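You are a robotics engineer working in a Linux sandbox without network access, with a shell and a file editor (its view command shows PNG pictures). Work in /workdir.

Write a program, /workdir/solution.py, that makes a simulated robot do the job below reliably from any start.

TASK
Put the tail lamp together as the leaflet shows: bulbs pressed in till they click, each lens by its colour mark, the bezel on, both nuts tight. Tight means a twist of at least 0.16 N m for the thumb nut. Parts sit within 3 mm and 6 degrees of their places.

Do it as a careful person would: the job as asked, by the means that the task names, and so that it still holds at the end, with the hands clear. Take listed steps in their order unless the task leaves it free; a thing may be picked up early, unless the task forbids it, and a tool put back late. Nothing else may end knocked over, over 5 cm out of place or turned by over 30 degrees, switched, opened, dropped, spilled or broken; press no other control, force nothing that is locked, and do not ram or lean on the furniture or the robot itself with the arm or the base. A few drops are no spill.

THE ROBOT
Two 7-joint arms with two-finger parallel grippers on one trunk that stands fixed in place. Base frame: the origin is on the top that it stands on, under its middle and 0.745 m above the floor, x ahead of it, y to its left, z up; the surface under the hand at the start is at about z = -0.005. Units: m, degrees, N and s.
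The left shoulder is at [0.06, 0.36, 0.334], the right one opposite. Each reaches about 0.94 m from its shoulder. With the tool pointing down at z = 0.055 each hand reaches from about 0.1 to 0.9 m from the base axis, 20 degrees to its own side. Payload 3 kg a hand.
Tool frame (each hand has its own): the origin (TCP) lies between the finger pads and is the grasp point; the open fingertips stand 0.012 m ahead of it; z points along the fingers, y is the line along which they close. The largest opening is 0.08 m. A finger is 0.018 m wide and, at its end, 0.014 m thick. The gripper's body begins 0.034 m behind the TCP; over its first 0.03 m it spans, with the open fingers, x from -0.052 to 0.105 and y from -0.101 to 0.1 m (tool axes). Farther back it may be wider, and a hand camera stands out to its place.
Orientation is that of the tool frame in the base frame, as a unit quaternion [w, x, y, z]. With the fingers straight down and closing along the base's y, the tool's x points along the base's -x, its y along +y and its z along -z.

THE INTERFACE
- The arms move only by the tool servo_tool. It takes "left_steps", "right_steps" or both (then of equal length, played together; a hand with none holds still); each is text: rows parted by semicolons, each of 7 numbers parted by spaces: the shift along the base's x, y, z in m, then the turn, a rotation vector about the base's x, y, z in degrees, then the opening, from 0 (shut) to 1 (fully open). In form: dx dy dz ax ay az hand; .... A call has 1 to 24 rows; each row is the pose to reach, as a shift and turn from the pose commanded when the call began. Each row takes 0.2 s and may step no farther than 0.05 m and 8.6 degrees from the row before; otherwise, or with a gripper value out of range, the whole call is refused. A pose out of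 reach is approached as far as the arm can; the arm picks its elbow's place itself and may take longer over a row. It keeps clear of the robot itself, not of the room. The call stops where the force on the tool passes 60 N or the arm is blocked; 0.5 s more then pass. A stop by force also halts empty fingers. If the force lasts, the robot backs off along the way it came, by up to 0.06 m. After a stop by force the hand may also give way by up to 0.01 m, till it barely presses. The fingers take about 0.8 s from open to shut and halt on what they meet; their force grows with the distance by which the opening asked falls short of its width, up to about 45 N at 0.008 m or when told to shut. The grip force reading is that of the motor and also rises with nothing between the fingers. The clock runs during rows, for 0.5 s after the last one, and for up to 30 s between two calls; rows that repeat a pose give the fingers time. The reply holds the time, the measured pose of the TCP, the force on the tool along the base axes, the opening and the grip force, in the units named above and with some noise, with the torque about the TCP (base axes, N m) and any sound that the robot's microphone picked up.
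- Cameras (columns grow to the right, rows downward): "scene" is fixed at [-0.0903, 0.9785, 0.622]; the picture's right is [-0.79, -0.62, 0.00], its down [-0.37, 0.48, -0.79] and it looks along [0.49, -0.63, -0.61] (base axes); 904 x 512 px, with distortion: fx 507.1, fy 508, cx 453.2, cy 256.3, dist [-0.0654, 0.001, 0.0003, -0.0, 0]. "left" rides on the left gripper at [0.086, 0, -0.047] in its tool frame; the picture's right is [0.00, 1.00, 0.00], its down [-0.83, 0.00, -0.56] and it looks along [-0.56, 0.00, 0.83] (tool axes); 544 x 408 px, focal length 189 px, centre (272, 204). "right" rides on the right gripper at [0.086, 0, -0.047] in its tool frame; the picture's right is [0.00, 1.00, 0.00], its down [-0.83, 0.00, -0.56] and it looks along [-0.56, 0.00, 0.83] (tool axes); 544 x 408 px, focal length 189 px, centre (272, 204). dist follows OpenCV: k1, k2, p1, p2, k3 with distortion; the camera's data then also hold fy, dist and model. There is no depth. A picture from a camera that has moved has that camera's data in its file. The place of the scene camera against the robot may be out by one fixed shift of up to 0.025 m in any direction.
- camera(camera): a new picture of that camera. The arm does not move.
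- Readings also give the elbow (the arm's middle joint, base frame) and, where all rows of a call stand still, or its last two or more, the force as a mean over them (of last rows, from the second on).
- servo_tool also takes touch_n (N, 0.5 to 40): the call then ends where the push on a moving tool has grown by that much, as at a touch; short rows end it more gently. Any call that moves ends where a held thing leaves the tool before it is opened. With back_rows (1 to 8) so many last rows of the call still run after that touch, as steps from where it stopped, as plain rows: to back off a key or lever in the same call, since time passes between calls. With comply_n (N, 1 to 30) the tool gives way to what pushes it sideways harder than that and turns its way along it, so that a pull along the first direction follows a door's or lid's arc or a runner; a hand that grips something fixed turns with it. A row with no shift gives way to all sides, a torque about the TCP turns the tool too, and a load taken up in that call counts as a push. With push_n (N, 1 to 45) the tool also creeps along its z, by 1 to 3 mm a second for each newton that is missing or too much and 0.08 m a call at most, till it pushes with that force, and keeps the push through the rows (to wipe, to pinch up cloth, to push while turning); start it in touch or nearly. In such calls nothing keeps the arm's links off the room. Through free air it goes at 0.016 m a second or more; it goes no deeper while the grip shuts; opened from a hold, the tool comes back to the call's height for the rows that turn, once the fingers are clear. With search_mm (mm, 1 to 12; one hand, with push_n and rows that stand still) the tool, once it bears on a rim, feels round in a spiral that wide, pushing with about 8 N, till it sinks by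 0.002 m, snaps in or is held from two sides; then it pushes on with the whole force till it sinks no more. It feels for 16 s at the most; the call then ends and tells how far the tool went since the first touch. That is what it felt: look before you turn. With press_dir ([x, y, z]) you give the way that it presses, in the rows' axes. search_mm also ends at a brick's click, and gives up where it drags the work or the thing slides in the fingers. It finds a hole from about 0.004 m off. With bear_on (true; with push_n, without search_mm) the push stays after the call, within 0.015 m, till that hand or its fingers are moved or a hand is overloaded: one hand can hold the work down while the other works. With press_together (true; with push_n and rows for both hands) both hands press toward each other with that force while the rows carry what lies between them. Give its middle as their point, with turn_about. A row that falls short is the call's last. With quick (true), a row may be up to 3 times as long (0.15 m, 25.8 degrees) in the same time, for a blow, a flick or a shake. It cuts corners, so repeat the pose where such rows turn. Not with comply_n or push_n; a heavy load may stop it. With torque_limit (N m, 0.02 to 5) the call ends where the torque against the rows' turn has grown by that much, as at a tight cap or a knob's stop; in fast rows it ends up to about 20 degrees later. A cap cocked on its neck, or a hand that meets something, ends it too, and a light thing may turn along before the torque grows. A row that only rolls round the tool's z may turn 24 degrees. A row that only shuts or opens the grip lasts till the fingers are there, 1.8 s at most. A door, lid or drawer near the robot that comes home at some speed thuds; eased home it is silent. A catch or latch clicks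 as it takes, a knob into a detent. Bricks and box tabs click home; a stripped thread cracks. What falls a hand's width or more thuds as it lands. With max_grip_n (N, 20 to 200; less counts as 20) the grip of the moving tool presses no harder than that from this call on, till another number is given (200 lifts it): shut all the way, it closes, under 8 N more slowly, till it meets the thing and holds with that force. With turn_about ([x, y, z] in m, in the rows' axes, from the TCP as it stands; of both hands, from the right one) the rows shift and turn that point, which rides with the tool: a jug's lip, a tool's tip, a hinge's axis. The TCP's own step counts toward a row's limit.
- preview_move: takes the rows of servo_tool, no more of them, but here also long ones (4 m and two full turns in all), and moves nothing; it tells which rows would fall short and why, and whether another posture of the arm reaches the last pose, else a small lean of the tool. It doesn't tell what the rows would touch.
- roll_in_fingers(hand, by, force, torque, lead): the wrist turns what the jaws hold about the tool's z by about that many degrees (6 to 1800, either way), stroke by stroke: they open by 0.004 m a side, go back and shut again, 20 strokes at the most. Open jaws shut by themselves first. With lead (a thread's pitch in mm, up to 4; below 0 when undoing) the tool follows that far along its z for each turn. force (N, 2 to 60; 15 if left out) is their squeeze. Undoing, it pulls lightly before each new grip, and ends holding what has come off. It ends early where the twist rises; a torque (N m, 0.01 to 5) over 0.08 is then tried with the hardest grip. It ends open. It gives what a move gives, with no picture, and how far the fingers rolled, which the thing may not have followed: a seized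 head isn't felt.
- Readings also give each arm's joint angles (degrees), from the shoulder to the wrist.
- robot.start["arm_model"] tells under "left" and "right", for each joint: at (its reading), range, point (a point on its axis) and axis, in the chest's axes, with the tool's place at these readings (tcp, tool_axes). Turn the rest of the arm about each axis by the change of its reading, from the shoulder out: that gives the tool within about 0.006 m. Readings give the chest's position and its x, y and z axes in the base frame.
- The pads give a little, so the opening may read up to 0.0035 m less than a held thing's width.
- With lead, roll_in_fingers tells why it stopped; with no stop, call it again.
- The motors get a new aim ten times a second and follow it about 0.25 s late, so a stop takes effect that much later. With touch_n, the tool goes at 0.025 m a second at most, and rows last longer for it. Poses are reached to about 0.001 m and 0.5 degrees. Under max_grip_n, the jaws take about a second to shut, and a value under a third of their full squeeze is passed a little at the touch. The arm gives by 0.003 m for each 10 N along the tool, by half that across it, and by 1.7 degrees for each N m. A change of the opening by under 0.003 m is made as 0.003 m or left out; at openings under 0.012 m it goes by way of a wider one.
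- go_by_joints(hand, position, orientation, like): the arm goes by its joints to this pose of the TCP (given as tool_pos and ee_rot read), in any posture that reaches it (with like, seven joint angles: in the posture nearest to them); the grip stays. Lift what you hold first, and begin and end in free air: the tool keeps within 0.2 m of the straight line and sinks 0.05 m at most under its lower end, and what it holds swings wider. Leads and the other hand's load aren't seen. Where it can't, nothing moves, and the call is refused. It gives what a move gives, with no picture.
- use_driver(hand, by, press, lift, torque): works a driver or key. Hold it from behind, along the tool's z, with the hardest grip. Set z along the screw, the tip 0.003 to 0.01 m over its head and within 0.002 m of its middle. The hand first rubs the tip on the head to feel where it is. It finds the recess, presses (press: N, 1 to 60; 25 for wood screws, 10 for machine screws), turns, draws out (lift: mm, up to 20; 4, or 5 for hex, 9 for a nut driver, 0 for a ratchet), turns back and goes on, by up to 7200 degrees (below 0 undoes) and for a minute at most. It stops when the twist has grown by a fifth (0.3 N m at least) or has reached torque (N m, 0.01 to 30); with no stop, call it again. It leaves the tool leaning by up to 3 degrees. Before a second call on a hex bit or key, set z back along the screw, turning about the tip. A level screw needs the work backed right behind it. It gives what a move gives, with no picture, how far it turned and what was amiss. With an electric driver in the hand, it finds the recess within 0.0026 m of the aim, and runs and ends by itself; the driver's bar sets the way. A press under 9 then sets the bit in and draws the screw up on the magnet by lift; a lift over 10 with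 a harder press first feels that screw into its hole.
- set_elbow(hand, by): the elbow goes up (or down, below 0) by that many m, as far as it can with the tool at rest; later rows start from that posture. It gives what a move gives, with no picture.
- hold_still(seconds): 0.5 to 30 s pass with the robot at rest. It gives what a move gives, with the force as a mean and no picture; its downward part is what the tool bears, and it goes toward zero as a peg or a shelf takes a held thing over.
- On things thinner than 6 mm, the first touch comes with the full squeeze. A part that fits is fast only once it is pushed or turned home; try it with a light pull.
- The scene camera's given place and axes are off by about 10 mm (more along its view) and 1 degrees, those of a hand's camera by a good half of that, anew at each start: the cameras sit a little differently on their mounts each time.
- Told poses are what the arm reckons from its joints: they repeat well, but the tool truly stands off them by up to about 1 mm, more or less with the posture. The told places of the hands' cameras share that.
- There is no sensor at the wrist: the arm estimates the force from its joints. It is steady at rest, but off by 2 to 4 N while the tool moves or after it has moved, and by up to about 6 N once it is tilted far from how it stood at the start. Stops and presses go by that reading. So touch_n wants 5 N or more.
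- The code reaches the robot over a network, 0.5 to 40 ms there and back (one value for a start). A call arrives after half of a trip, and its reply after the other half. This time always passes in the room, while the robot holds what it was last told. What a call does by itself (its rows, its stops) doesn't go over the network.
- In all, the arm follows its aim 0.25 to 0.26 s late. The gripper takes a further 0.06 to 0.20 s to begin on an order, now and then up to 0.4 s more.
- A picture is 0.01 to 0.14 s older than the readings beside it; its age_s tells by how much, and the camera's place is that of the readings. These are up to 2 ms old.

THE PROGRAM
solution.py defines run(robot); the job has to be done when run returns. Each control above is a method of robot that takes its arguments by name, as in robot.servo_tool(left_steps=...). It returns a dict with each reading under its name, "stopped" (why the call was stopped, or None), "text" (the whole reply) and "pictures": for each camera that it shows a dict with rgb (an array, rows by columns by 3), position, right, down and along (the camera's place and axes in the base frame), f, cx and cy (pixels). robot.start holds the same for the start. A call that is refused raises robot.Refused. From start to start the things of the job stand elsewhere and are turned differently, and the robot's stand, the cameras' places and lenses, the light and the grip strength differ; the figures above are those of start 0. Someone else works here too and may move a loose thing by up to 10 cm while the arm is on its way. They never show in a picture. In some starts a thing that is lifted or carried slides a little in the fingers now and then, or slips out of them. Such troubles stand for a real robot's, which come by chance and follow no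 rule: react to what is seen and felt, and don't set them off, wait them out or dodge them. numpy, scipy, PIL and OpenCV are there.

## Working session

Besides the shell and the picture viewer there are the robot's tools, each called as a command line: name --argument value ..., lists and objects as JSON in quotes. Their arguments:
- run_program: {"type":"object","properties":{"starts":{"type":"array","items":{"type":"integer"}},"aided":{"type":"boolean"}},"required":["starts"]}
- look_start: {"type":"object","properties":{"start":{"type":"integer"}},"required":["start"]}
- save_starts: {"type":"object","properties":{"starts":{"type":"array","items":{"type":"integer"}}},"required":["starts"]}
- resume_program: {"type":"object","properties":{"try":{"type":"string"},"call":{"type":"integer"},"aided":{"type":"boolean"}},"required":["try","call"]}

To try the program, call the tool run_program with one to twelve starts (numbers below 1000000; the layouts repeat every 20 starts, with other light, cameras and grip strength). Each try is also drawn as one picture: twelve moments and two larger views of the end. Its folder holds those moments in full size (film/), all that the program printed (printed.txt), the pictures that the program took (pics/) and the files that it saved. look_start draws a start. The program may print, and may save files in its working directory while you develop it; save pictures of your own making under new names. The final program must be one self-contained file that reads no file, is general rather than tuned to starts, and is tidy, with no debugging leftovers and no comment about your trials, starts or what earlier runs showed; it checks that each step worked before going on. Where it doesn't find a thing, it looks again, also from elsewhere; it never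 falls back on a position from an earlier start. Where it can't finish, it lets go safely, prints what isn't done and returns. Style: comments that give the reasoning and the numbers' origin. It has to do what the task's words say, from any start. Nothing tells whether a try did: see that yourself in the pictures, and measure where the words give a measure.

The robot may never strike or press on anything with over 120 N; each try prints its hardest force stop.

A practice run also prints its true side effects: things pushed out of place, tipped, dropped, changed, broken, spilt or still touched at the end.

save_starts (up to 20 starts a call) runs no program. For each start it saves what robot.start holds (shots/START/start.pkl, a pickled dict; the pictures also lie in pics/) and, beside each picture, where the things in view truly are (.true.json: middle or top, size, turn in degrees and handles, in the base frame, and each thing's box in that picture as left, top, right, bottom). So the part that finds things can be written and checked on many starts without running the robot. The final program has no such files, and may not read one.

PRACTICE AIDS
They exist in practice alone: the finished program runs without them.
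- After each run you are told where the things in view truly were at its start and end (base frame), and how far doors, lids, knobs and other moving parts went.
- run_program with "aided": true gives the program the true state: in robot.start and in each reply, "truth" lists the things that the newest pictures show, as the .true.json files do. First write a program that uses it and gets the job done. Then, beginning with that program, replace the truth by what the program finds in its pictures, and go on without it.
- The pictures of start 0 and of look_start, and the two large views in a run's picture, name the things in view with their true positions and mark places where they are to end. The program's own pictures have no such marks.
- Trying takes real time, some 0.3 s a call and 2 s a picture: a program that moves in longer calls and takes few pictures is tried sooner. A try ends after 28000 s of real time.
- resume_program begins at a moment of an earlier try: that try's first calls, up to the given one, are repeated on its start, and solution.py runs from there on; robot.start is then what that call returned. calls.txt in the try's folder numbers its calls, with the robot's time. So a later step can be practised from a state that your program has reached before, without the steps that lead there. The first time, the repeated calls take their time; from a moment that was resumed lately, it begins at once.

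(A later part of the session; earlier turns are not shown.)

run_program --starts '[342,343,344,345,346,347,350,353]'

```text
start 342: the program ran to its end; ended at 1460 s after 976 calls; force stops 0; side effects: none; picture: runs/081_start342/film.png
truly, at the start (base frame, m): lamp body middle [0.316, 0.247, 0.015], turned 159.0 degrees; orange lens middle [0.334, 0.466, 0.023], turned -84.0 degrees; red lens middle [0.315, 0.635, 0.023], turned -84.0 degrees; white lens middle [0.334, 0.552, 0.023], turned -84.0 degrees; chrome bezel middle [0.329, -0.051, 0.011], turned 4.0 degrees; pearl bulb middle [0.246, 0.65, 0.011], turned -70.0 degrees; pearl bulb middle [0.28, 0.548, 0.011], turned -23.0 degrees; pearl bulb middle [0.216, 0.517, 0.011], turned -157.0 degrees; thumb nut middle [0.241, 0.443, 0.009], turned -84.0 degrees; thumb nut middle [0.315, -0.127, 0.009], turned -86.0 degrees; tail lamp leaflet middle [0.571, 0.201, 0.128], turned -84.0 degrees; black parts tray middle [0.285, 0.546, 0.003], turned -84.0 degrees; black parts tray middle [0.332, -0.081, 0.003], turned -86.0 degrees
truly, at the end (base frame, m): lamp body middle [0.334, 0.247, 0.015], turned 114.0 degrees; orange lens middle [0.357, 0.197, 0.035], turned -111.0 degrees; red lens middle [0.334, 0.248, 0.035], turned 69.0 degrees; white lens middle [0.311, 0.299, 0.035], turned -160.0 degrees; chrome bezel middle [0.334, 0.248, 0.019], turned -66.0 degrees; thumb nut middle [0.289, 0.346, 0.032], turned 117.0 degrees; thumb nut middle [0.378, 0.149, 0.032], turned -59.0 degrees; black parts tray middle [0.285, 0.546, 0.003], turned -84.0 degrees; red t-shirt middle [0.369, -0.33, 0.024], its own corners (two of the hem, then the upper outer ends) [[0.392, -0.338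, 0.001], [0.361, -0.327, 0.052], [0.269, -0.34, 0.001], [0.464, -0.316, 0.001]], the middle of its top edge [0.268, -0.255, 0.003], 23% lying open; shallow basket middle [0.369, -0.317, 0.021], turned 7.0 degrees
Setback: the lamp body is not where it was.
Setback: the bulb had to be moved into the open.
Setback: the bulb had to be moved into the open.
The tail lamp is assembled.

start 343: the program ran to its end; ended at 1500 s after 990 calls; force stops 0; side effects: none; picture: runs/081_start343/film.png
truly, at the start (base frame, m): lamp body middle [0.35, 0.276, 0.017], turned -81.0 degrees; orange lens middle [0.341, 0.477, 0.026], turned -83.0 degrees; red lens middle [0.319, 0.645, 0.026], turned -83.0 degrees; white lens middle [0.34, 0.562, 0.026], turned -83.0 degrees; chrome bezel middle [0.437, -0.078, 0.013], turned 4.0 degrees; pearl bulb middle [0.168, 0.634, 0.014], turned -37.0 degrees; pearl bulb middle [0.177, 0.571, 0.014], turned -118.0 degrees; pearl bulb middle [0.215, 0.495, 0.014], turned 132.0 degrees; thumb nut middle [0.267, 0.452, 0.011], turned -163.0 degrees; thumb nut middle [0.422, -0.154, 0.011], turned -86.0 degrees; tail lamp leaflet middle [0.582, 0.24, 0.131], turned -83.0 degrees; black parts tray middle [0.439, -0.108, 0.005], turned -86.0 degrees
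truly, at the end (base frame, m): lamp body middle [0.35, 0.276, 0.017], turned -81.0 degrees; orange lens middle [0.342, 0.332, 0.038], turned -126.0 degrees; red lens middle [0.35, 0.277, 0.038], turned 55.0 degrees; white lens middle [0.358, 0.221, 0.038], turned -156.0 degrees; chrome bezel middle [0.351, 0.277, 0.021], turned -82.0 degrees; thumb nut middle [0.366, 0.169, 0.034], turned -30.0 degrees; thumb nut middle [0.334, 0.383, 0.034], turned 90.0 degrees; black parts tray middle [0.29, 0.556, 0.005], turned -83.0 degrees; red t-shirt middle [0.373, -0.354, 0.027], its own corners (two of the hem, then the upper outer ends) [[0.396, -0.362, 0.004], [0.366, -0.351, 0.055], [0.274, -0.365, 0.003], [0.468, -0.339, 0.003]], the middle of its top edge [0.272, -0.28, 0.006], 23% lying open; shallow basket middle [0.373, -0.341, 0.023], turned 7.0 degrees
Setback: the bulb had to be moved into the open.
Setback: the fingers met something beside the bulb.
Setback: the fingers met something beside the bulb.
The tail lamp is assembled.

start 344: the program ran to its end; ended at 1584 s after 988 calls; force stops 0; side effects: none; picture: runs/081_start344/film.png
truly, at the start (base frame, m): lamp body middle [0.323, 0.175, 0.012], turned 51.0 degrees; orange lens middle [0.385, 0.409, 0.02], turned -88.0 degrees; red lens middle [0.38, 0.579, 0.02], turned -88.0 degrees; white lens middle [0.392, 0.494, 0.02], turned -88.0 degrees; chrome bezel middle [0.336, -0.155, 0.008], turned 1.0 degrees; pearl bulb middle [0.264, 0.57, 0.008], turned 87.0 degrees; pearl bulb middle [0.3, 0.54, 0.008], turned 146.0 degrees; pearl bulb middle [0.232, 0.51, 0.008], turned 134.0 degrees; thumb nut middle [0.245, 0.389, 0.006], turned 25.0 degrees; thumb nut middle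 [0.318, -0.23, 0.006], turned -89.0 degrees; tail lamp leaflet middle [0.603, 0.068, 0.125], turned -90.0 degrees; black parts tray middle [0.342, 0.493, 0.0], turned -88.0 degrees; black parts tray middle [0.336, -0.185, 0.0], turned -89.0 degrees
truly, at the end (base frame, m): lamp body middle [0.328, 0.174, 0.012], turned 51.0 degrees; orange lens middle [0.385, 0.409, 0.02], turned -88.0 degrees; red lens middle [0.38, 0.579, 0.02], turned -88.0 degrees; white lens middle [0.392, 0.494, 0.02], turned -88.0 degrees; chrome bezel middle [0.336, -0.155, 0.008], turned 1.0 degrees; pearl bulb middle [0.328, 0.174, 0.029], turned -118.0 degrees; pearl bulb middle [0.368, 0.173, 0.017], turned -94.0 degrees; pearl bulb middle [0.293, 0.131, 0.029], turned -128.0 degrees; thumb nut middle [0.245, 0.389, 0.006], turned 25.0 degrees; thumb nut middle [0.318, -0.23, 0.006], turned -89.0 degrees; black parts tray middle [0.342, 0.493, 0.0], turned -88.0 degrees; red t-shirt middle [0.338, -0.421, 0.022], its own corners (two of the hem, then the upper outer ends) [[0.36, -0.431, -0.002], [0.331, -0.418, 0.049], [0.238, -0.423, -0.002], [0.434, -0.415, -0.002]], the middle of its top edge [0.244, -0.338, 0.0], 23% lying open; shallow basket middle [0.339, -0.408, 0.018], turned 2.0 degrees
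Setback: the bulb did not click.
Setback: there is no bulb in the socket.
Setback: the fingers met something beside the bulb.
Setback: the fingers met something beside the bulb.
Setback: the fingers met something beside the bulb.
Setback: the fingers met something beside the bulb.
Setback: the fingers met something beside the bulb.
Setback: the fingers met something beside the bulb.
Setback: the fingers met something beside the bulb.
Setback: the fingers met something beside the bulb.
Setback: the fingers met something beside the bulb.
Setback: the fingers met something beside the bulb.
Setback: the fingers met something beside the bulb.
Setback: the fingers met something beside the bulb.
Setback: the fingers met something beside the bulb.
Setback: the fingers met something beside the bulb.
Setback: the fingers met something beside the bulb.
Setback: the fingers met something beside the bulb.
Setback: the fingers met something beside the bulb.
Setback: the fingers met something beside the bulb.
Setback: the fingers met something beside the bulb.
Not finished: 1 white lens not fitted, 1 red lens not fitted, 1 orange lens not fitted, 1 bezel not fitted, 2 thumb nut not fitted, 1 bulb not fitted.

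start 345: the program ran to its end; ended at 1146 s after 721 calls; force stops 0; side effects: none; picture: runs/081_start345/film.png
truly, at the start (base frame, m): lamp body middle [0.328, 0.159, 0.014], turned -135.0 degrees; orange lens middle [0.461, 0.455, 0.023], turned -96.0 degrees; red lens middle [0.477, 0.624, 0.023], turned -96.0 degrees; white lens middle [0.479, 0.538, 0.023], turned -96.0 degrees; chrome bezel middle [0.343, -0.086, 0.01], turned -2.0 degrees; pearl bulb middle [0.399, 0.661, 0.01], turned 160.0 degrees; pearl bulb middle [0.366, 0.555, 0.01], turned -10.0 degrees; pearl bulb middle [0.371, 0.514, 0.02], turned -96.0 degrees; thumb nut middle [0.365, 0.451, 0.008], turned -96.0 degrees; thumb nut middle [0.321, -0.16, 0.008], turned -92.0 degrees; tail lamp leaflet middle [0.637, 0.154, 0.128], turned -94.0 degrees; black parts tray middle [0.429, 0.543, 0.002], turned -96.0 degrees; black parts tray middle [0.342, -0.116, 0.002], turned -92.0 degrees
truly, at the end (base frame, m): lamp body middle [0.327, 0.159, 0.014], turned -135.0 degrees; orange lens middle [0.367, 0.199, 0.035], turned 169.0 degrees; red lens middle [0.327, 0.159, 0.035], turned -171.0 degrees; white lens middle [0.288, 0.119, 0.035], turned 150.0 degrees; chrome bezel middle [0.327, 0.159, 0.018], turned 45.0 degrees; thumb nut middle [0.251, 0.083, 0.031], turned 173.0 degrees; thumb nut middle [0.404, 0.236, 0.031], turned -133.0 degrees; black parts tray middle [0.429, 0.543, 0.002], turned -95.0 degrees; red t-shirt middle [0.31, -0.363, 0.024], its own corners (two of the hem, then the upper outer ends) [[0.331, -0.376, 0.001], [0.303, -0.359, 0.052], [0.211, -0.352, 0.0], [0.406, -0.369, 0.0]], the middle of its top edge [0.227, -0.268, 0.003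], 23% lying open; shallow basket middle [0.313, -0.35, 0.02], turned -6.0 degrees
Setback: the bulb had to be moved into the open.
Setback: the bulb had to be moved into the open.
The tail lamp is assembled.

start 346: the program ran to its end; ended at 1389 s after 895 calls; force stops 0; side effects: none; picture: runs/081_start346/film.png
truly, at the start (base frame, m): lamp body middle [0.304, 0.14, 0.014], turned 46.0 degrees; orange lens middle [0.363, 0.35, 0.022], turned -94.0 degrees; red lens middle [0.376, 0.52, 0.022], turned -94.0 degrees; white lens middle [0.38, 0.434, 0.022], turned -94.0 degrees; chrome bezel middle [0.334, -0.17, 0.01], turned -18.0 degrees; pearl bulb middle [0.222, 0.514, 0.01], turned -132.0 degrees; pearl bulb middle [0.303, 0.488, 0.01], turned 114.0 degrees; pearl bulb middle [0.233, 0.456, 0.01], turned 52.0 degrees; thumb nut middle [0.268, 0.344, 0.008], turned -94.0 degrees; tail lamp leaflet middle [0.61, 0.1, 0.127], turned -88.0 degrees; black parts tray middle [0.33, 0.438, 0.002], turned -94.0 degrees
truly, at the end (base frame, m): lamp body middle [0.303, 0.139, 0.014], turned 46.0 degrees; orange lens middle [0.264, 0.099, 0.034], turned -160.0 degrees; red lens middle [0.303, 0.139, 0.034], turned 152.0 degrees; white lens middle [0.343, 0.179, 0.034], turned 158.0 degrees; chrome bezel middle [0.303, 0.138, 0.018], turned 46.0 degrees; thumb nut middle [0.228, 0.061, 0.031], turned 9.0 degrees; thumb nut middle [0.378, 0.216, 0.031], turned -154.0 degrees; red t-shirt middle [0.34, -0.469, 0.023], its own corners (two of the hem, then the upper outer ends) [[0.362, -0.479, 0.0], [0.333, -0.466, 0.051], [0.24, -0.47, 0.0], [0.436, -0.463, 0.0]], the middle of its top edge [0.246, -0.385, 0.002], 23% lying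 open; shallow basket middle [0.341, -0.456, 0.02], turned 2.0 degrees; black parts tray middle [0.33, 0.438, 0.002], turned -94.0 degrees
Setback: the bulb is not where it was.
Setback: the bulb had to be moved into the open.
Setback: the red lens has slipped out of the fingers.
Setback: the bezel has slipped out of the fingers.
The tail lamp is assembled.

start 347: the program ran to its end; ended at 1405 s after 918 calls; force stops 0; side effects: none; picture: runs/081_start347/film.png
truly, at the start (base frame, m): lamp body middle [0.311, 0.12, 0.015], turned 166.0 degrees; orange lens middle [0.45, 0.356, 0.023], turned -96.0 degrees; red lens middle [0.467, 0.525, 0.023], turned -96.0 degrees; white lens middle [0.468, 0.44, 0.023], turned -96.0 degrees; chrome bezel middle [0.308, -0.194, 0.011], turned -4.0 degrees; pearl bulb middle [0.351, 0.531, 0.011], turned -61.0 degrees; pearl bulb middle [0.405, 0.489, 0.011], turned -71.0 degrees; pearl bulb middle [0.294, 0.408, 0.011], turned -119.0 degrees; thumb nut middle [0.354, 0.353, 0.009], turned -96.0 degrees; black parts tray middle [0.418, 0.445, 0.003], turned -96.0 degrees; tail lamp leaflet middle [0.616, 0.037, 0.128], turned -101.0 degrees
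truly, at the end (base frame, m): lamp body middle [0.311, 0.12, 0.015], turned 166.0 degrees; orange lens middle [0.366, 0.107, 0.035], turned -61.0 degrees; red lens middle [0.311, 0.12, 0.035], turned -60.0 degrees; white lens middle [0.257, 0.133, 0.035], turned 111.0 degrees; chrome bezel middle [0.312, 0.121, 0.018], turned 166.0 degrees; thumb nut middle [0.416, 0.094, 0.031], turned 131.0 degrees; thumb nut middle [0.206, 0.146, 0.031], turned 175.0 degrees; red t-shirt middle [0.296, -0.461, 0.024], its own corners (two of the hem, then the upper outer ends) [[0.317, -0.474, 0.001], [0.289, -0.457, 0.052], [0.196, -0.45, 0.001], [0.392, -0.467, 0.001]], the middle of its top edge [0.214, -0.366, 0.003], 23% lying open; shallow basket middle [0.299, -0.448, 0.021], turned -6.0 degrees; black parts tray middle [0.418, 0.445, 0.003], turned -96.0 degrees
Setback: the bulb had to be moved into the open.
Setback: the bulb had to be moved into the open.
Setback: the bulb had to be moved into the open.
Setback: the white lens is not where it was.
The tail lamp is assembled.

start 350: the program ran to its end; ended at 1825 s after 1138 calls; force stops 0; side effects: none; picture: runs/081_start350/film.png
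truly, at the start (base frame, m): lamp body middle [0.404, 0.291, 0.01], turned -73.0 degrees; orange lens middle [0.41, 0.494, 0.019], turned -90.0 degrees; red lens middle [0.409, 0.664, 0.019], turned -90.0 degrees; white lens middle [0.419, 0.579, 0.019], turned -90.0 degrees; chrome bezel middle [0.37, -0.069, 0.006], turned 2.0 degrees; pearl bulb middle [0.247, 0.684, 0.006], turned -168.0 degrees; pearl bulb middle [0.284, 0.604, 0.006], turned -100.0 degrees; pearl bulb middle [0.329, 0.523, 0.006], turned 156.0 degrees; thumb nut middle [0.3, 0.465, 0.004], turned -34.0 degrees; thumb nut middle [0.353, -0.144, 0.004], turned -88.0 degrees; tail lamp leaflet middle [0.612, 0.219, 0.123], turned -92.0 degrees; black parts tray middle [0.369, 0.579, -0.002], turned -90.0 degrees; black parts tray middle [0.371, -0.099, -0.002], turned -88.0 degrees
truly, at the end (base frame, m): lamp body middle [0.404, 0.291, 0.01], turned -73.0 degrees; orange lens middle [0.389, 0.344, 0.031], turned 149.0 degrees; red lens middle [0.405, 0.291, 0.031], turned -114.0 degrees; white lens middle [0.421, 0.237, 0.031], turned -153.0 degrees; chrome bezel middle [0.405, 0.29, 0.014], turned -74.0 degrees; thumb nut middle [0.435, 0.187, 0.027], turned 139.0 degrees; thumb nut middle [0.374, 0.394, 0.027], turned 98.0 degrees; black parts tray middle [0.369, 0.579, -0.002], turned -90.0 degrees; red t-shirt middle [0.34, -0.334, 0.02], its own corners (two of the hem, then the upper outer ends) [[0.361, -0.345, -0.004], [0.332, -0.331, 0.048], [0.239, -0.334, -0.004], [0.436, -0.331, -0.004]], the middle of its top edge [0.248, -0.248, -0.002], 23% lying open; shallow basket middle [0.341, -0.321, 0.016], turned 0.0 degrees
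Setback: the bulb had to be moved into the open.
Setback: the bulb had to be moved into the open.
Setback: the bulb had to be moved into the open.
Setback: the left arm was stopped on its way.
Setback: the fingers missed the orange lens.
Setback: the fingers missed the orange lens.
Setback: the fingers missed the orange lens.
Setback: the fingers missed the orange lens.
Setback: the fingers missed the orange lens.
Setback: the fingers missed the orange lens.
Setback: the orange lens had toppled.
Setback: the orange lens had toppled.
The tail lamp is assembled.

start 353: the program ran to its end; ended at 1403 s after 908 calls; force stops 0; side effects: none; picture: runs/081_start353/film.png
truly, at the start (base frame, m): lamp body middle [0.309, 0.364, 0.012], turned -171.0 degrees; orange lens middle [0.314, 0.56, 0.021], turned -80.0 degrees; red lens middle [0.284, 0.727, 0.021], turned -80.0 degrees; white lens middle [0.309, 0.645, 0.021], turned -80.0 degrees; chrome bezel middle [0.32, 0.001, 0.008], turned 18.0 degrees; pearl bulb middle [0.172, 0.734, 0.008], turned 31.0 degrees; pearl bulb middle [0.159, 0.687, 0.008], turned 98.0 degrees; pearl bulb middle [0.167, 0.612, 0.008], turned 75.0 degrees; thumb nut middle [0.202, 0.503, 0.006], turned 53.0 degrees; thumb nut middle [0.324, -0.076, 0.006], turned -72.0 degrees; black parts tray middle [0.26, 0.636, 0.0], turned -80.0 degrees; tail lamp leaflet middle [0.569, 0.337, 0.126], turned -80.0 degrees; black parts tray middle [0.329, -0.027, 0.0], turned -72.0 degrees
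truly, at the end (base frame, m): lamp body middle [0.319, 0.319, 0.012], turned -127.0 degrees; orange lens middle [0.353, 0.363, 0.033], turned -177.0 degrees; red lens middle [0.319, 0.319, 0.033], turned -87.0 degrees; white lens middle [0.285, 0.274, 0.033], turned -27.0 degrees; chrome bezel middle [0.319, 0.319, 0.016], turned -128.0 degrees; thumb nut middle [0.253, 0.233, 0.029], turned 154.0 degrees; thumb nut middle [0.384, 0.405, 0.029], turned 54.0 degrees; black parts tray middle [0.26, 0.636, 0.0], turned -80.0 degrees; tail lamp leaflet middle [0.569, 0.337, 0.126], turned -80.0 degrees
Setback: the bulb had to be moved into the open.
The tail lamp is assembled.
```

```bash
cd /workdir && cmp solution.py dev/final_080.py && echo same; ls | head -50; ls runs 2>/dev/null | tail -12; cat dev/pl.py; cat dev/pm.py
```

```text
same
__pycache__
dev
pics
runs
shots
solution.py
src
src_v1
start0
080_start349
080_start351
080_start352
080_start354
081_start342
081_start343
081_start344
081_start345
081_start346
081_start347
081_start350
081_start353
import glob,json,re,sys
run='runs/'+sys.argv[1]; lo,hi=int(sys.argv[2]),int(sys.argv[3])
fs=sorted(int(re.findall(r'(\d+)_left',f)[0]) for f in glob.glob(run+'/pics/*_left.json'))[1:]
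cs=[int(l.split()[0]) for l in open(run+'/calls.txt') if 'camera' in l]; out=[]
for f,c in zip(fs,cs):
    z=json.load(open(f'{run}/pics/{f:03d}_left.json'))['position'][2]
    if lo<=f<=hi: out.append(f"{f}#{c}"+('^' if z>.22 else ''))
print(' '.join(out))
import sys,glob,cv2,numpy as np
# pm.py out scale ncols files...
out,sc,nc=sys.argv[1],float(sys.argv[2]),int(sys.argv[3]); ims=[]
for f in sys.argv[4:]:
    im=cv2.resize(cv2.imread(f),None,fx=sc,fy=sc,interpolation=cv2.INTER_AREA); p=f.split('/')
    cv2.putText(im,p[1][-3:]+' '+p[-1][:-9],(4,16),0,.5,(0,255,255),2); ims.append(im)
while len(ims)%nc: ims.append(ims[0]*0)
cv2.imwrite(out,np.vstack([np.hstack(ims[r:r+nc]) for r in range(0,len(ims),nc)]))
```

```bash
cd /workdir && cat runs/081_start344/printed.txt | head -60; ls runs/081_start344; python dev/pl.py 081_start344 0 400 | fold -w 200; wc -l runs/081_start344/calls.txt
```

```text
Setback: the bulb did not click.
Setback: there is no bulb in the socket.
Setback: the fingers met something beside the bulb.
Setback: the fingers met something beside the bulb.
Setback: the fingers met something beside the bulb.
Setback: the fingers met something beside the bulb.
Setback: the fingers met something beside the bulb.
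Setback: the fingers met something beside the bulb.
Setback: the fingers met something beside the bulb.
Setback: the fingers met something beside the bulb.
Setback: the fingers met something beside the bulb.
Setback: the fingers met something beside the bulb.
Setback: the fingers met something beside the bulb.
Setback: the fingers met something beside the bulb.
Setback: the fingers met something beside the bulb.
Setback: the fingers met something beside the bulb.
Setback: the fingers met something beside the bulb.
Setback: the fingers met something beside the bulb.
Setback: the fingers met something beside the bulb.
Setback: the fingers met something beside the bulb.
Setback: the fingers met something beside the bulb.
Not finished: 1 white lens not fitted, 1 red lens not fitted, 1 orange lens not fitted, 1 bezel not fitted, 2 thumb nut not fitted, 1 bulb not fitted.
calls.txt
film
film.png
pics
printed.txt
solution.py
8#7^ 12#10^ 15#13^ 19#16^ 22#19^ 26#22^ 29#25^ 46#38 52#43 75#61^ 92#75 96#78 110#90 126#104 132#109 152#127^ 168#141 171#144 200#169^ 203#172^ 206#175^ 209#178^ 212#181^ 216#184^ 219#187^ 233#200 239
#205 258#223^ 274#237 277#240 289#252 294#256 299#261 306#268 309#271 323#284^ 327#287^ 330#290^ 333#293^ 336#296^ 339#299^ 342#302^ 348#307 353#312 362#320^ 365#323^ 368#326^ 371#329^ 374#332^ 377#33
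5^ 380#338^ 386#343 393#350
988 runs/081_start344/calls.txt
```

```bash
cd /workdir && cat src/h_job.py
```

```text
# ---------------------------------------------------------------- the job

# Where the left hand looks from: azimuth and radius round its column, yaw and pitch.
STATIONS = [(60, 0.38, 0, 25), (25, 0.38, 0, 25), (-10, 0.35, 0, 30), (-45, 0.38, 0, 25),
            (-58, 0.53, 0, 25), (-66, 0.66, 0, 20), (-50, 0.35, 80, 0)]
# For each part: the height of its origin when it is mounted, how far above that it is clear of the lamp,
# and how far above it the hand may stop once it has found its seat: a bulb is yet to be pressed home, a
# nut to be screwed, and under the bezel the fingertips land on the body's ridge 5 mm early.
SEATS = {BULB: (0.044, 0.02, 0.005), **dict.fromkeys(LENSES, (0.04, 0.047, 0.004)),
         BEZEL: (0.023, 0.05, 0.008), NUT: (0.036, 0.018, 0.008)}
THREAD_PITCH = 0.001  # M6
THREAD = 6 * 360      # a nut's turn from where it catches down to the bezel
TIGHT = 0.16          # N m, as the task asks
STROKE = 48           # half a stroke on a nut; any wider, the fingers would sweep the lens
NUDGE = 6             # a step in tightening it
OVER_RIM = 0.0065     # a grasp on a small part has to be this much higher to clear a tray's rim
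LEAN, TIP = 13, 55    # how far a hand near the table can pitch, with its camera going down and going up
TRIES = 20            # for each part: one that has dropped may take four to be moved and stood up again


def seat_of(kind, x=0.0):
    return Thing(kind, Pose([x, 0, SEATS[kind][0]]))


@dataclass
class Grasp:
    pose: Pose
    width: float
    cost: float = 0.0        # how much worse than the ideal it is, as a loss of clearance
    makeshift: bool = False  # good only for moving the thing into the open
    leeway: float = 0.002    # how much higher it still holds, should the fingertips land on something
    opening: float = 0.0
    merit: float = 0.0


def grasps_for(thing):
    """The ways to take a thing from above."""
    kind, top = thing.kind, thing.pose.p + thing.kind.hold * UP
    lengthwise = heading(thing.pose.R[:, 0])
    if kind is BODY:
        return [Grasp(pointing_down(top, lengthwise + way), kind.width) for way in (0, 180)]
    if kind is BEZEL:  # its middle ring has 16 flats; held on the corners between them, it would swivel
        return [Grasp(pointing_down(top + up * UP, lengthwise + way + skew), kind.width, up + abs(skew) / 8000,
                      leeway=0.008 - up)
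                for way in (0, 180) for skew in np.arange(-3, 4, 2) * 180 / 16 for up in (0, 0.003, 0.007)]
    if thing.is_upright:
        return [Grasp(pointing_down(top + up * UP, yaw), kind.width, up)
                for yaw in range(0, 360, 10) for up in ((0, OVER_RIM) if kind is NUT else (0,))]
    waist = thing.pose(kind.waist * UP)
    # The fingertips stand 12 mm ahead of the TCP and are to stay 4 mm off the ground.
    top = np.r_[waist[:2], max(waist[2], thing.points[:, 2].min() + 0.012) + 0.004]
    lean = 0 if kind is BULB else -LEAN
    if thing.tilt > 150:
        yaws = range(0, 360, 10)
        # Beside a tray's rim, only the neck of a nut on its head stands out.
        return ([Grasp(pointing_down(top + up * UP, yaw, lean), kind.width, up) for yaw in yaws for up in (0, 0.004)]
                + [Grasp(pointing_down(top + 0.0085 * UP, yaw), NUT_NECK, 0.0085, True) for yaw in yaws if kind is NUT])
    # A lying part can be stood up only where its foot points away from the camera. Between a ring
    # and the rim any grasp has to do: with the fingertips above those, or from end to end.
    foot = heading(-thing.pose.axis)
    along, ends = turn(UP, foot) @ X, np.percentile(np.vstack(kind.pieces)[:, 2], (0, 100))
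    return ([Grasp(pointing_down(top - back * along, foot + skew, lean), kind.width, abs(skew) / 8000 + back / 3)
             for skew in range(-20, 21, 5) for back in (0, 0.002, 0.004)]
            + [Grasp(pointing_down(top + up * UP, foot + way + skew), kind.width,
                     0.005 + abs(skew) / 4e4 + up / 6, makeshift=True)
               for way in (0, 180) for skew in range(-40, 41, 10) for up in (0, OVER_RIM)]
            + [Grasp(pointing_down(top - ends.mean() * along, foot + way), np.ptp(ends), 0.005, makeshift=True)
               for way in (-90, 90)])


def clear_of_column(grasp):
    """Right beside the column an upright wrist would meet it, so there the hand leans outward."""
    if flat_distance(grasp.pose.p, COLUMN) > 0.175:
        return grasp
    return replace(grasp, pose=grasp.pose * Pose(R=turn(Y, -LEAN)), makeshift=True)


class Fitter:
    """Carries out the job and keeps track of how far it has got."""

    def __init__(self, robot):
        readings = dict(robot.start)
        self.left, self.right = Arm(robot, "left", readings), Arm(robot, "right", readings)
        self.bench = None
        self.held = None    # the part in the left hand; its pose counts from the tool
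        self.grasp = None   # how and where that was picked up
        self.thread_left, self.slack_nuts = THREAD, 0
        # Setbacks in a row give chance a growing say in all choices, or the same mishap would recur.
        self.setbacks, self.dice = 0, np.random.default_rng(0)

    # ---- looking round

    def tour(self, offset):
        """Views of the whole table; the offset moves the stations on by so many degrees."""
        arm = self.left
        arm.refold(0)
        views = []
        for azimuth, radius, yaw, pitch in STATIONS:
            arm.swing(pointing_down(arm.column + turn(UP, azimuth + offset) @ [radius, 0, 0.24], azimuth + yaw, pitch))
            views.append(arm.look())
        return views

    def survey(self, offset):
        """Look the table over. The first time, the same views calibrate the camera."""
        self.right.park()
        views = self.tour(offset)
        if not self.bench:
            cast = colour_cast(views)
            for view in views:
                view.rgb /= cast
            correction, table = calibrate(views)
            for view in views:
                view.correct(correction)
            self.left.cast, self.left.correction, self.bench = cast, correction, Bench(table)
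        self.bench.update(views)

    # ---- picking up and putting down

    def misses_leaflet(self, goal):
        """Whether the hand keeps 2 cm from the leaflet on its way out from the gate; all else it passes over."""
        arm, sheet = self.left, self.bench.leaflet.points
        gate = arm.gate(*arm.bearings(goal)[1:], arm.fold_for(goal))
        way = np.linspace(0, gate.twist_to(arm.hover(goal)), 8)
        return all(clearance(gate.moved(twist), FULL_GAP, sheet) > 0.02 for twist in way)

    def plan_grasp(self, thing):
        """The grasp that leaves the hand most room, up to the 5 mm that cover the errors of sight and arm."""
        arm, obstacles = self.left, self.bench.obstacles(but=thing)
        is_tall = obstacles[:, 2] > thing.pose.p[2] + 0.025  # only then can the palm meet it
        obstacles = obstacles[np.argsort(flat_distance(obstacles, thing.pose.p) - 0.07 * is_tall)[:3000]]
        options = []
        for grasp, spare in itertools.product(map(clear_of_column, grasps_for(thing)), (0.016, 0.007)):
            if arm.can_reach(grasp.pose) and self.misses_leaflet(grasp.pose):
                room = min(clearance(grasp.pose, grasp.width + spare, obstacles), 0.005)
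                # Room counts most, and sixfold below 1 mm; wide jaws and an easy wrist decide among equals.
                merit = room + 5 * min(room - 0.001, 0) + spare / 10 - grasp.cost - arm.strain(grasp.pose) / 2e5
                merit += 0.0003 * max(self.setbacks - 2, 0) * self.dice.uniform(-1, 1)
                if room > -0.003:  # so slight an overlap is worth a try, as the hand stops at a touch
                    options.append(replace(grasp, opening=grasp.width + spare, merit=merit))
        if not options:
            raise Setback(f"the {thing.kind.name} is out of reach")
        return max(options, key=lambda option: option.merit)

    def take_hold(self, thing):
        """Close the left hand on a thing, looking twice on the way down: someone may move it."""
        arm, name = self.left, thing.kind.name
        grasp = self.plan_grasp(thing)
        arm.grip(grasp.opening)
        arm.travel(grasp.pose)
        view = arm.look()
        if thing.has_toppled:
            self.bench.reconsider(thing, view)
        self.bench.follow(thing, view)
        grasp = self.plan_grasp(thing)
        print('  grasp', round(grasp.merit * 1e3, 1), round(grasp.cost * 1e3, 1), grasp.makeshift, np.round(arm.bearings(grasp.pose), 3))  # dbg
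        arm.travel(grasp.pose)
        arm.grip(grasp.opening)
        if arm.lower(thing.top + 0.02):
            raise Setback(f"something is in the way to the {name}")
        before = thing.pose.p
        self.bench.follow(thing, arm.look())
        truth(thing)  # dbg
        goal = grasp.pose.shifted(thing.pose.p - before)
        arm.reach(goal.at_height(arm.aim.p[2]))
        if arm.lower(goal.p[2]) and arm.pose.p[2] > goal.p[2] + grasp.leeway:
            raise Setback(f"the fingers met something beside the {name}")
        arm.grip(0, 60 if thing.kind is BODY else 30)
        if abs(arm.gap - grasp.width) > 0.004:  # the pads give by up to 3.5 mm
            arm.grip(grasp.opening)
            raise Setback(f"the fingers missed the {name}")
        return grasp

    def handiest(self, kind):
        """The loose part of this kind that is easiest to take; that also makes room for the others."""
        things = [thing for thing in self.bench.loose if thing.kind is kind]
        if not things:
            raise Setback(f"no {kind.name} is to be seen")
        return max(things, key=lambda thing: self.plan_grasp(thing).merit)

    def fetch(self, thing):
        """Get a part into the left hand. One that lies badly is first laid better, to be looked at anew."""
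        arm, grasp = self.left, self.take_hold(thing)
        self.bench.loose = [other for other in self.bench.loose if other is not thing]
        self.held, self.grasp = thing.carried_by(arm.pose.inverse()), replace(grasp, pose=arm.aim)
        self.held.pose.p[1] = 0  # the jaws centre it
        self.thread_left = THREAD
        arm.rise()
        self.feel_grip()
        if grasp.makeshift:
            # Lay it so that the wrist is as far from its limits now as at the proper grasp.
            spot = Pose(self.dice.choice(self.bench.open_spots(COLUMN)[:1 + 5 * self.setbacks]), grasp.pose.R)
            skew = wrap(heading(thing.pose.axis) - heading(spot.R[:, 0]))
            self.put_down(spot.turned(-45 - skew / 2 - arm.bearings(spot)[2]))
            raise Setback(f"the {thing.kind.name} had to be moved into the open")
        if thing.has_toppled:
            self.tip_up()
            raise Setback(f"the {thing.kind.name} had toppled")

    def tip_up(self):
        """Set a toppled lens or nut down, tipped so far toward upright that it falls onto its next face."""
        arm, obstacles = self.left, self.bench.obstacles()
        # The wrist bends that far only with the fingers pointing away from the column.
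        poses = [pointing_down(spot + 0.025 * UP, heading(spot - COLUMN) + yaw, TIP)
                 for spot in self.bench.open_spots(COLUMN)[::3] for yaw in (-100, -130, -160)]
        goal = max(poses, key=lambda pose: min(clearance(pose, FULL_GAP, obstacles), 0.02,
                                               *flat_distance(pose(WRIST), [COLUMN, POST]) - [FOLD_RADIUS, 0.22]))
        print('  tip', clearance(goal, FULL_GAP, obstacles), np.round(arm.bearings(goal), 3))  # dbg
        level = goal * Pose(R=turn(Y, -TIP))
        arm.travel(level)
        arm.slide(arm.hover(goal), spin=5)
        arm.unload(self.bench.table)
        self.held = None
        arm.slide(arm.hover(level), spin=5)

    def put_down(self, pose):
        self.left.set_down(pose.at_height(self.bench.table))
        self.held = None

    def feel_grip(self):
        if self.left.gap < self.grasp.width - 0.006:  # emptied fingers may be only part way shut yet
            name, self.held = self.held.kind.name, None
            raise Setback(f"the {name} has slipped out of the fingers")

    def see_grip(self):
        """See how the part sits in the fingers, since it may slide; return the view with the part masked."""
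        view, kind = self.left.look(), self.held.kind
        self.feel_grip()
        slack = play(0.001, 0.002, 6 if kind is BULB else 0.5, 1)
        pose, support = fit(kind, view.tool * self.held.pose, [view], slack)
        # If it isn't where it was, try in turn each way that it can move between the pads.
        for way in np.diag(play(0.003, 0.003, 4, 4))[[2, 0, 4, 5] * 2]:
            if support < 0.55:
                starts = [view.tool * (view.tool.inverse() * pose).moved(step * way) for step in range(-3, 4)]
                pose, support = max((fit(kind, start, [view], slack) for start in starts), key=lambda found: found[1])
        self.held.pose = view.tool.inverse() * pose
        print('  held', round(support, 2), (self.held.pose.p * 1e3).round(1), np.degrees(self.held.pose.axis[:2]).round(1))  # dbg
        truth(Thing(kind, pose))  # dbg
        if support < CREDIBLE:
            raise Setback(f"the {kind.name} has shifted in the fingers")
        return view.without([self.held.carried_by(view.tool)])

    def stand_up(self):
        """The right hand holds a lying bulb's base like a vice, while the left swings round the ball to its top."""
        left, right = self.left, self.right
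        # Midway between the arms, and high enough for an upright palm. A lying bulb's base dips by 12 degrees.
        ball, down = np.array([0.36, 0.05, 0.24]), turn(X, 12) @ -Y
        left.refold(0)
        left.swing(pointing_down(ball, -90))
        # The jaws may or may not have squared a bulb that they took askew.
        skew = -(left.aim * self.held.pose).axis[0] / 2
        vice = Pose(ball + 0.027 * down + 0.022 * skew * X, np.c_[-X, np.cross(down, X), -down])
        right.grip(0.032)
        right.swing(vice.shifted(0.06 * down), posture=[26, 21, -5, 153, 113, 101, -84])
        try:
            self.see_grip()
            left.reach(left.aim.shifted(ball - left.aim(self.held.pose.p)))
            right.reach(vice, step=0.005, touch_n=8)
            right.take_over(left, BULB_BASE)
            self.held = None
            left.reach(pointing_down(ball - BULB.hold * down, -90, -78) * Pose(R=turn(X, -np.degrees(skew))))
            left.take_over(right, BULB.width)
            self.held = Thing(BULB, Pose(BULB.hold * UP, turn(Y, 180)))
        finally:
            right.slide(vice.shifted(0.06 * down), step=0.01)
        right.park()
        left.reach(pointing_down(ball, -90))  # by the joints, it may not tip a load so far
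        left.swing(left.gate(-45, -45, 0).at_height(0.18))

    def make_room(self):
        """Move the bare body to a better place, if it lies too near the column or the leaflet to work on.

        It is slid, so that it cannot drop; should it stick, it is lifted the next time.
        """
        arm, bench = self.left, self.bench
        goal = bench.roomy_place()
        if np.allclose(bench.body.twist_to(goal), 0):
            return
        print('  move body', bench.body.twist_to(goal))  # dbg
        body = Thing(BODY, bench.body)
        self.take_hold(body)
        lift = 0.01 * (self.setbacks % 2)
        try:
            arm.reach(arm.aim.shifted(lift * UP), step=0.004)
            arm.reach(goal * body.pose.inverse() * arm.aim, step=0.008, spin=4)
            if lift:
                arm.lower(bench.table + BODY.hold - 0.005, force=10)  # till the table bears most of its weight
        finally:
            arm.grip(FULL_GAP)
            arm.rise()
        bench.body = goal
        bench.follow_body(arm.look())

    # ---- mounting

    def tool_over(self, seat):
        """The tool's pose that has the held part, or else its own middle, on the seat.

        The jaws close across the body, where they miss the neighbours; of the two ways the easier
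        is taken, and in a near tie the present one.
        """
        place = self.bench.body * seat.pose
        lengthwise = heading(place.R[:, 0])
        tool = min((pointing_down(place.p, lengthwise + yaw) for yaw in (0, 180)),
                   key=lambda pose: self.left.strain(pose) - 3 * pose.R[:, 0] @ self.left.aim.R[:, 0])
        if not self.held:
            return tool.shifted(seat.kind.hold * UP)
        part = tool * self.held.pose
        skew = 0 if seat.kind.is_round else wrap(2 * (lengthwise - heading(part.R[:, 0]))) / 2
        tool = tool.moved(np.r_[0, 0, 0, np.degrees(np.cross(part.axis, UP)) + skew * UP])
        return tool.shifted(place.p - tool(self.held.pose.p))

    def line_up(self, seat):
        """Bring the part over its seat. Both are in the same picture, so the camera's errors mostly cancel."""
        arm = self.left
        arm.travel(self.tool_over(seat))
        for widely in (True, False):  # from low down, few edges tell the body's place along its length
            self.bench.follow_body(self.see_grip(), widely)
            truth(Thing(BODY, self.bench.body))  # dbg
            goal = self.tool_over(seat)
            if self.held.tilt < 165:  # leaning more, the palm would meet the neighbours
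                raise Setback(f"the {seat.kind.name} sat askew in the fingers")
            arm.reach(goal.shifted(SEATS[seat.kind][1] * UP), step=0.01)
        return goal

    def slip_over(self, goal):
        """Work the bezel past the lenses' shoulders and the studs' tips; tell whether it stayed level.

        It meets them 31 and 18 mm above its seat and clears them by only 0.5 mm. Caught at one
        end, it tips in the fingers with no force to be felt, and would jam if it were pressed on.
        """
        arm = self.left
        arm.wiggle_past(goal.p[2] + 0.031)
        self.see_grip()  # any deeper, the lenses hide it
        print('  short', 0, round((arm.pose.p[2] - goal.p[2]) * 1e3, 1), 'off', (goal.local(arm.pose.p)[:2] * 1e3).round(1))  # dbg
        if self.held.carried_by(arm.pose).tilt > 1.7 or arm.pose.p[2] > goal.p[2] + 0.029:
            return False
        arm.wiggle_past(goal.p[2] + 0.018)
        return True

    def feel_for_seat(self, seat, goal):
        """Lower the held part; if it stops high, press a little, then feel round. Tell whether it went in."""
        arm = self.left
        for force in (6, 12, None, 12):
            if force:
                arm.lower(goal.p[2] - 0.004, force)
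            else:
                arm.follow([arm.aim] * 8, push_n=10, search_mm=5)
            print('  short', force or 'search', round((arm.pose.p[2] - goal.p[2]) * 1e3, 1), 'off', (goal.local(arm.pose.p)[:2] * 1e3).round(1))  # dbg
            self.feel_grip()
            if arm.pose.p[2] < goal.p[2] + SEATS[seat.kind][2]:
                return True
        return False

    def insert(self, seat):
        """Get the held part onto its seat, lining it up afresh after a miss."""
        self.left.sounds = ""
        for _ in range(3):
            goal = self.line_up(seat)
            if (seat.kind is not BEZEL or self.slip_over(goal)) and self.feel_for_seat(seat, goal):
                return
        raise Setback(f"the {seat.kind.name} did not find its seat")

    def press_home(self, seat):
        """Press on the bulb's top with the shut fingers, which can't cant it as a grip can, till it clicks."""
        arm = self.left
        arm.travel(self.tool_over(seat))
        arm.grip(0)
        if not arm.lower(seat.carried_by(self.bench.body).top + 0.005):
            raise Setback("there is no bulb in the socket")
        upright = arm.pose.p
        for _ in range(9):
            if "snap" in arm.sounds or "click" in arm.sounds:
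                print('  click at', arm.read("wrist_force")[2])  # dbg
                arm.rise()
                arm.grip(FULL_GAP / 2)
                return
            # The arm gives 0.3 mm a newton, so a step adds 7 N; a push fit takes 42 N at the most.
            # It also gives sideways, which is made up for: a leaning bulb snaps upright with a hard jolt.
            if arm.read("wrist_force")[2] < 49:
                arm.slide(arm.aim.shifted(np.r_[1.3 * (upright - arm.pose.p)[:2], -0.002]), step=0.001)
        raise Setback("the bulb did not click")

    def turn_nut(self, axis, by, **options):
        """Turn the nut on about a point on its axis and let go; return the twist that it held against the wrist.

        The arm's estimate of the torque drifts by up to 0.25 N m as the joints move, but not at rest. So it
        is read twice in one pose, before and after the jaws open. After a stop it tells nothing: None.
        """
        arm, before = self.left, self.left.pose
        goal = Pose(axis - THREAD_PITCH * by / 360 * UP, turn(UP, -by)) * arm.aim.shifted(-axis)
        ran, wound_up = arm.slide(goal, **options), arm.read("torque")[2]
        self.thread_left += before.twist_to(arm.pose)[5]
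        arm.grip(NUT.width + 0.008)
        print('  stops', ('.' if by > 8 else f"{(wound_up - arm.read('torque')[2]) * 100:.0f},") if ran else '!', round(self.thread_left))  # dbg
        return wound_up - arm.read("torque")[2] if ran else None

    def grip_nut(self, middle, room, force):
        """Take the nut so that the hand can turn on by at least room degrees."""
        arm = self.left
        if middle.twist_to(arm.aim)[5] - room < -STROKE:
            arm.reach(middle.turned(STROKE).shifted(THREAD_PITCH * max(self.thread_left, 0) / 360 * UP))
        arm.grip(0, force)
        if arm.gap < NUT.width / 2:
            raise Setback("there is no nut on the stud")

    def drags_lamp(self, middle):
        """Whether the whole lamp has turned with the nut, as it may on a slippery mat; if so, note where it is."""
        swung = self.bench.find_swing(self.left.look(), middle.p)
        if self.bench.body.twist_to(swung)[5] > -4:
            return False
        self.bench.body = swung
        return True

    def bear_down(self, middle):
        """A last nudge for a lamp that turns along; return the twist.

        The hand goes 4 mm down, which presses the lamp to the mat with 13 N, and it turns
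        in a single row, so that the lamp's inertia helps too.
        """
        arm = self.left
        self.grip_nut(middle, 8, 45)
        arm.reach(arm.aim.shifted(-0.004 * UP))
        twist = self.turn_nut(arm.aim.p, 8)
        arm.reach(arm.aim.shifted(0.004 * UP))
        self.drags_lamp(middle)
        return twist or 0

    def start_nut(self, seat):
        """Get the open fingers round the nut on its stud; return the tool's pose in the middle of its last stroke."""
        arm = self.left
        if self.held:  # the thread has to catch before the fingers let go
            place, self.held = arm.pose(self.held.pose.p), None
            self.turn_nut(place, STROKE, torque_limit=1.5 * TIGHT)
        else:
            arm.grip(NUT.width + 0.008)
            arm.travel(self.tool_over(seat))
            self.bench.follow_body(arm.look())
            arm.travel(self.tool_over(seat))
            arm.lower(self.tool_over(seat).p[2] + THREAD_PITCH * max(self.thread_left, 0) / 360)
            place = arm.pose.p
        lowest = self.tool_over(seat)
        return Pose(place, lowest.R).at_height(lowest.p[2])

    def screw_down(self, seat):
        """Run the nut down in long strokes with a light grip, then nudge it home; tell whether it is tight.

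        Once it is down, each nudge adds some 0.08 N m, and a reading is good to about as much. So the last
        ten are added up. They reach 1.25 N m at a twist of 0.4 N m, well over what is asked and half of what
        the thread bears; or at less, when the pads keep slipping and no more is to be had.
        """
        arm, middle = self.left, self.start_nut(seat)
        twists, runs_free, dragged, fold = [], True, False, arm.fold
        end = min(self.thread_left, 0) - 270  # the count runs ahead of a nut that slips in the light grip
        while sum(twists[-10:]) < 1.25 and self.thread_left > end and not dragged:
            stroke = min(self.thread_left - 3 * NUDGE, 2 * STROKE)
            if runs_free and stroke > NUDGE:
                self.grip_nut(middle, 2 * STROKE, 25)
                runs_free = self.turn_nut(arm.aim.p, stroke, torque_limit=1.5 * TIGHT) is not None
                twists = []
            else:
                self.grip_nut(middle, NUDGE, 45)
                twists.append(self.turn_nut(arm.aim.p, NUDGE, spin=2) or 0)
                runs_free = twists[-1] < TIGHT / 2
                dragged = max(twists) > TIGHT / 2 and self.drags_lamp(middle)
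        if dragged:
            twists.append(self.bear_down(middle))
        arm.reach(middle.turned(STROKE * fold))  # at the stroke's other end, a folded wrist has no room to rise
        # One reading may be chance. It takes a second sign, and turning the lamp's weight on the mat is one.
        return sum(twist >= TIGHT for twist in twists) + dragged >= 2

    def mount(self, seat):
        """Fit one part. After a setback it may be on its seat already, or caught on that seat's rim."""
        arm, bench = self.left, self.bench
        print('==', seat.kind.name)  # dbg
        part = bench.near_seat(seat, bench.views) if self.setbacks else None
        if not bench.sits_on(part, seat, SEATS[seat.kind][2] if seat.kind in (BULB, NUT) else IN_PLACE):
            if not bench.mounted and not part:
                self.make_room()
            self.fetch(part or self.handiest(seat.kind))
            if seat.kind is BULB and self.held.tilt < 135:
                self.stand_up()
            self.insert(seat)
        is_slack = seat.kind is NUT and not self.screw_down(seat)
        if self.held:
            arm.let_go()
            self.held = None
        if seat.kind is BULB:
            self.press_home(seat)
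        self.inspect(seat)
        bench.mounted.append(seat)
        self.slack_nuts += is_slack

    def inspect(self, seat):
        """See that a part sits on its seat; from all round, if one view leaves a doubt, as a highlight can."""
        bench = self.bench
        self.left.travel(self.tool_over(seat))
        view = self.left.look()
        with contextlib.suppress(Setback):
            bench.follow_body(view)
            if bench.sits_on(bench.near_seat(seat, [view]), seat):
                return
        self.survey(offset=0)
        if not bench.sits_on(bench.near_seat(seat, bench.views), seat):
            raise Setback(f"the {seat.kind.name} is not seen on its seat")

    # ---- the whole

    def free_hands(self):
        """Set down what the hands are left with."""
        left, right = self.left, self.right
        left.order("hold_still", seconds=1)  # fingers that have lost their load take that long to shut
        if right.is_holding:
            left.park()
            spot = self.bench.open_spots(right.column)[0]
            right.set_down(pointing_down(spot, heading(spot - right.column)))
        if left.is_holding:
            self.put_down(self.grasp.pose)
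        self.held = None

    def to_do(self):
        """The empty seats, in the leaflet's order."""
        seats = ([seat_of(BULB, x) for x in SOCKETS] + [seat_of(*lens) for lens in zip(self.bench.lens_order, SOCKETS)]
                 + [seat_of(BEZEL)] + [seat_of(NUT, x) for x in STUDS])
        return seats[len(self.bench.mounted):]

    def work(self):
        """Fit part after part. Any setback leads to a fresh look at everything, from other places in turn."""
        for arm in (self.right, self.left):
            arm.slide(arm.aim.at_height(max(arm.aim.p[2], 0.32)))  # over the leaflet's top
        while self.setbacks < TRIES:
            try:
                self.free_hands()
                self.survey(offset=(0, 4, -4)[self.setbacks % 3])
                for seat in self.to_do():
                    self.mount(seat)
                    self.setbacks = 0
                return
            except Setback as why:
                print(f"Setback: {why}.")
                self.setbacks += 1

    def finish(self):
        """Let go, get the hands clear and tell what is left undone."""
        for step in (self.free_hands, self.right.park, self.left.park):
            try:
                step()
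            except Setback as why:
                print(f"Setback: {why}.")
        done = [seat.kind for seat in self.bench.mounted] if self.bench else []
        undone = [f"{count - done.count(kind)} {kind.name} not fitted"
                  for kind, count in PARTS.items() if done.count(kind) < count]
        if self.slack_nuts:
            undone.append(f"{self.slack_nuts} {NUT.name} not felt to be tight")
        print(f"Not finished: {', '.join(undone)}." if undone else "The tail lamp is assembled.")


def run(robot):
    fitter = Fitter(robot)
    try:
        fitter.work()
    except Exception as fault:  # whatever it was, no part may stay in a hand and no hand on the lamp
        print(f"Giving up: {fault!r}.")
    fitter.finish()
```

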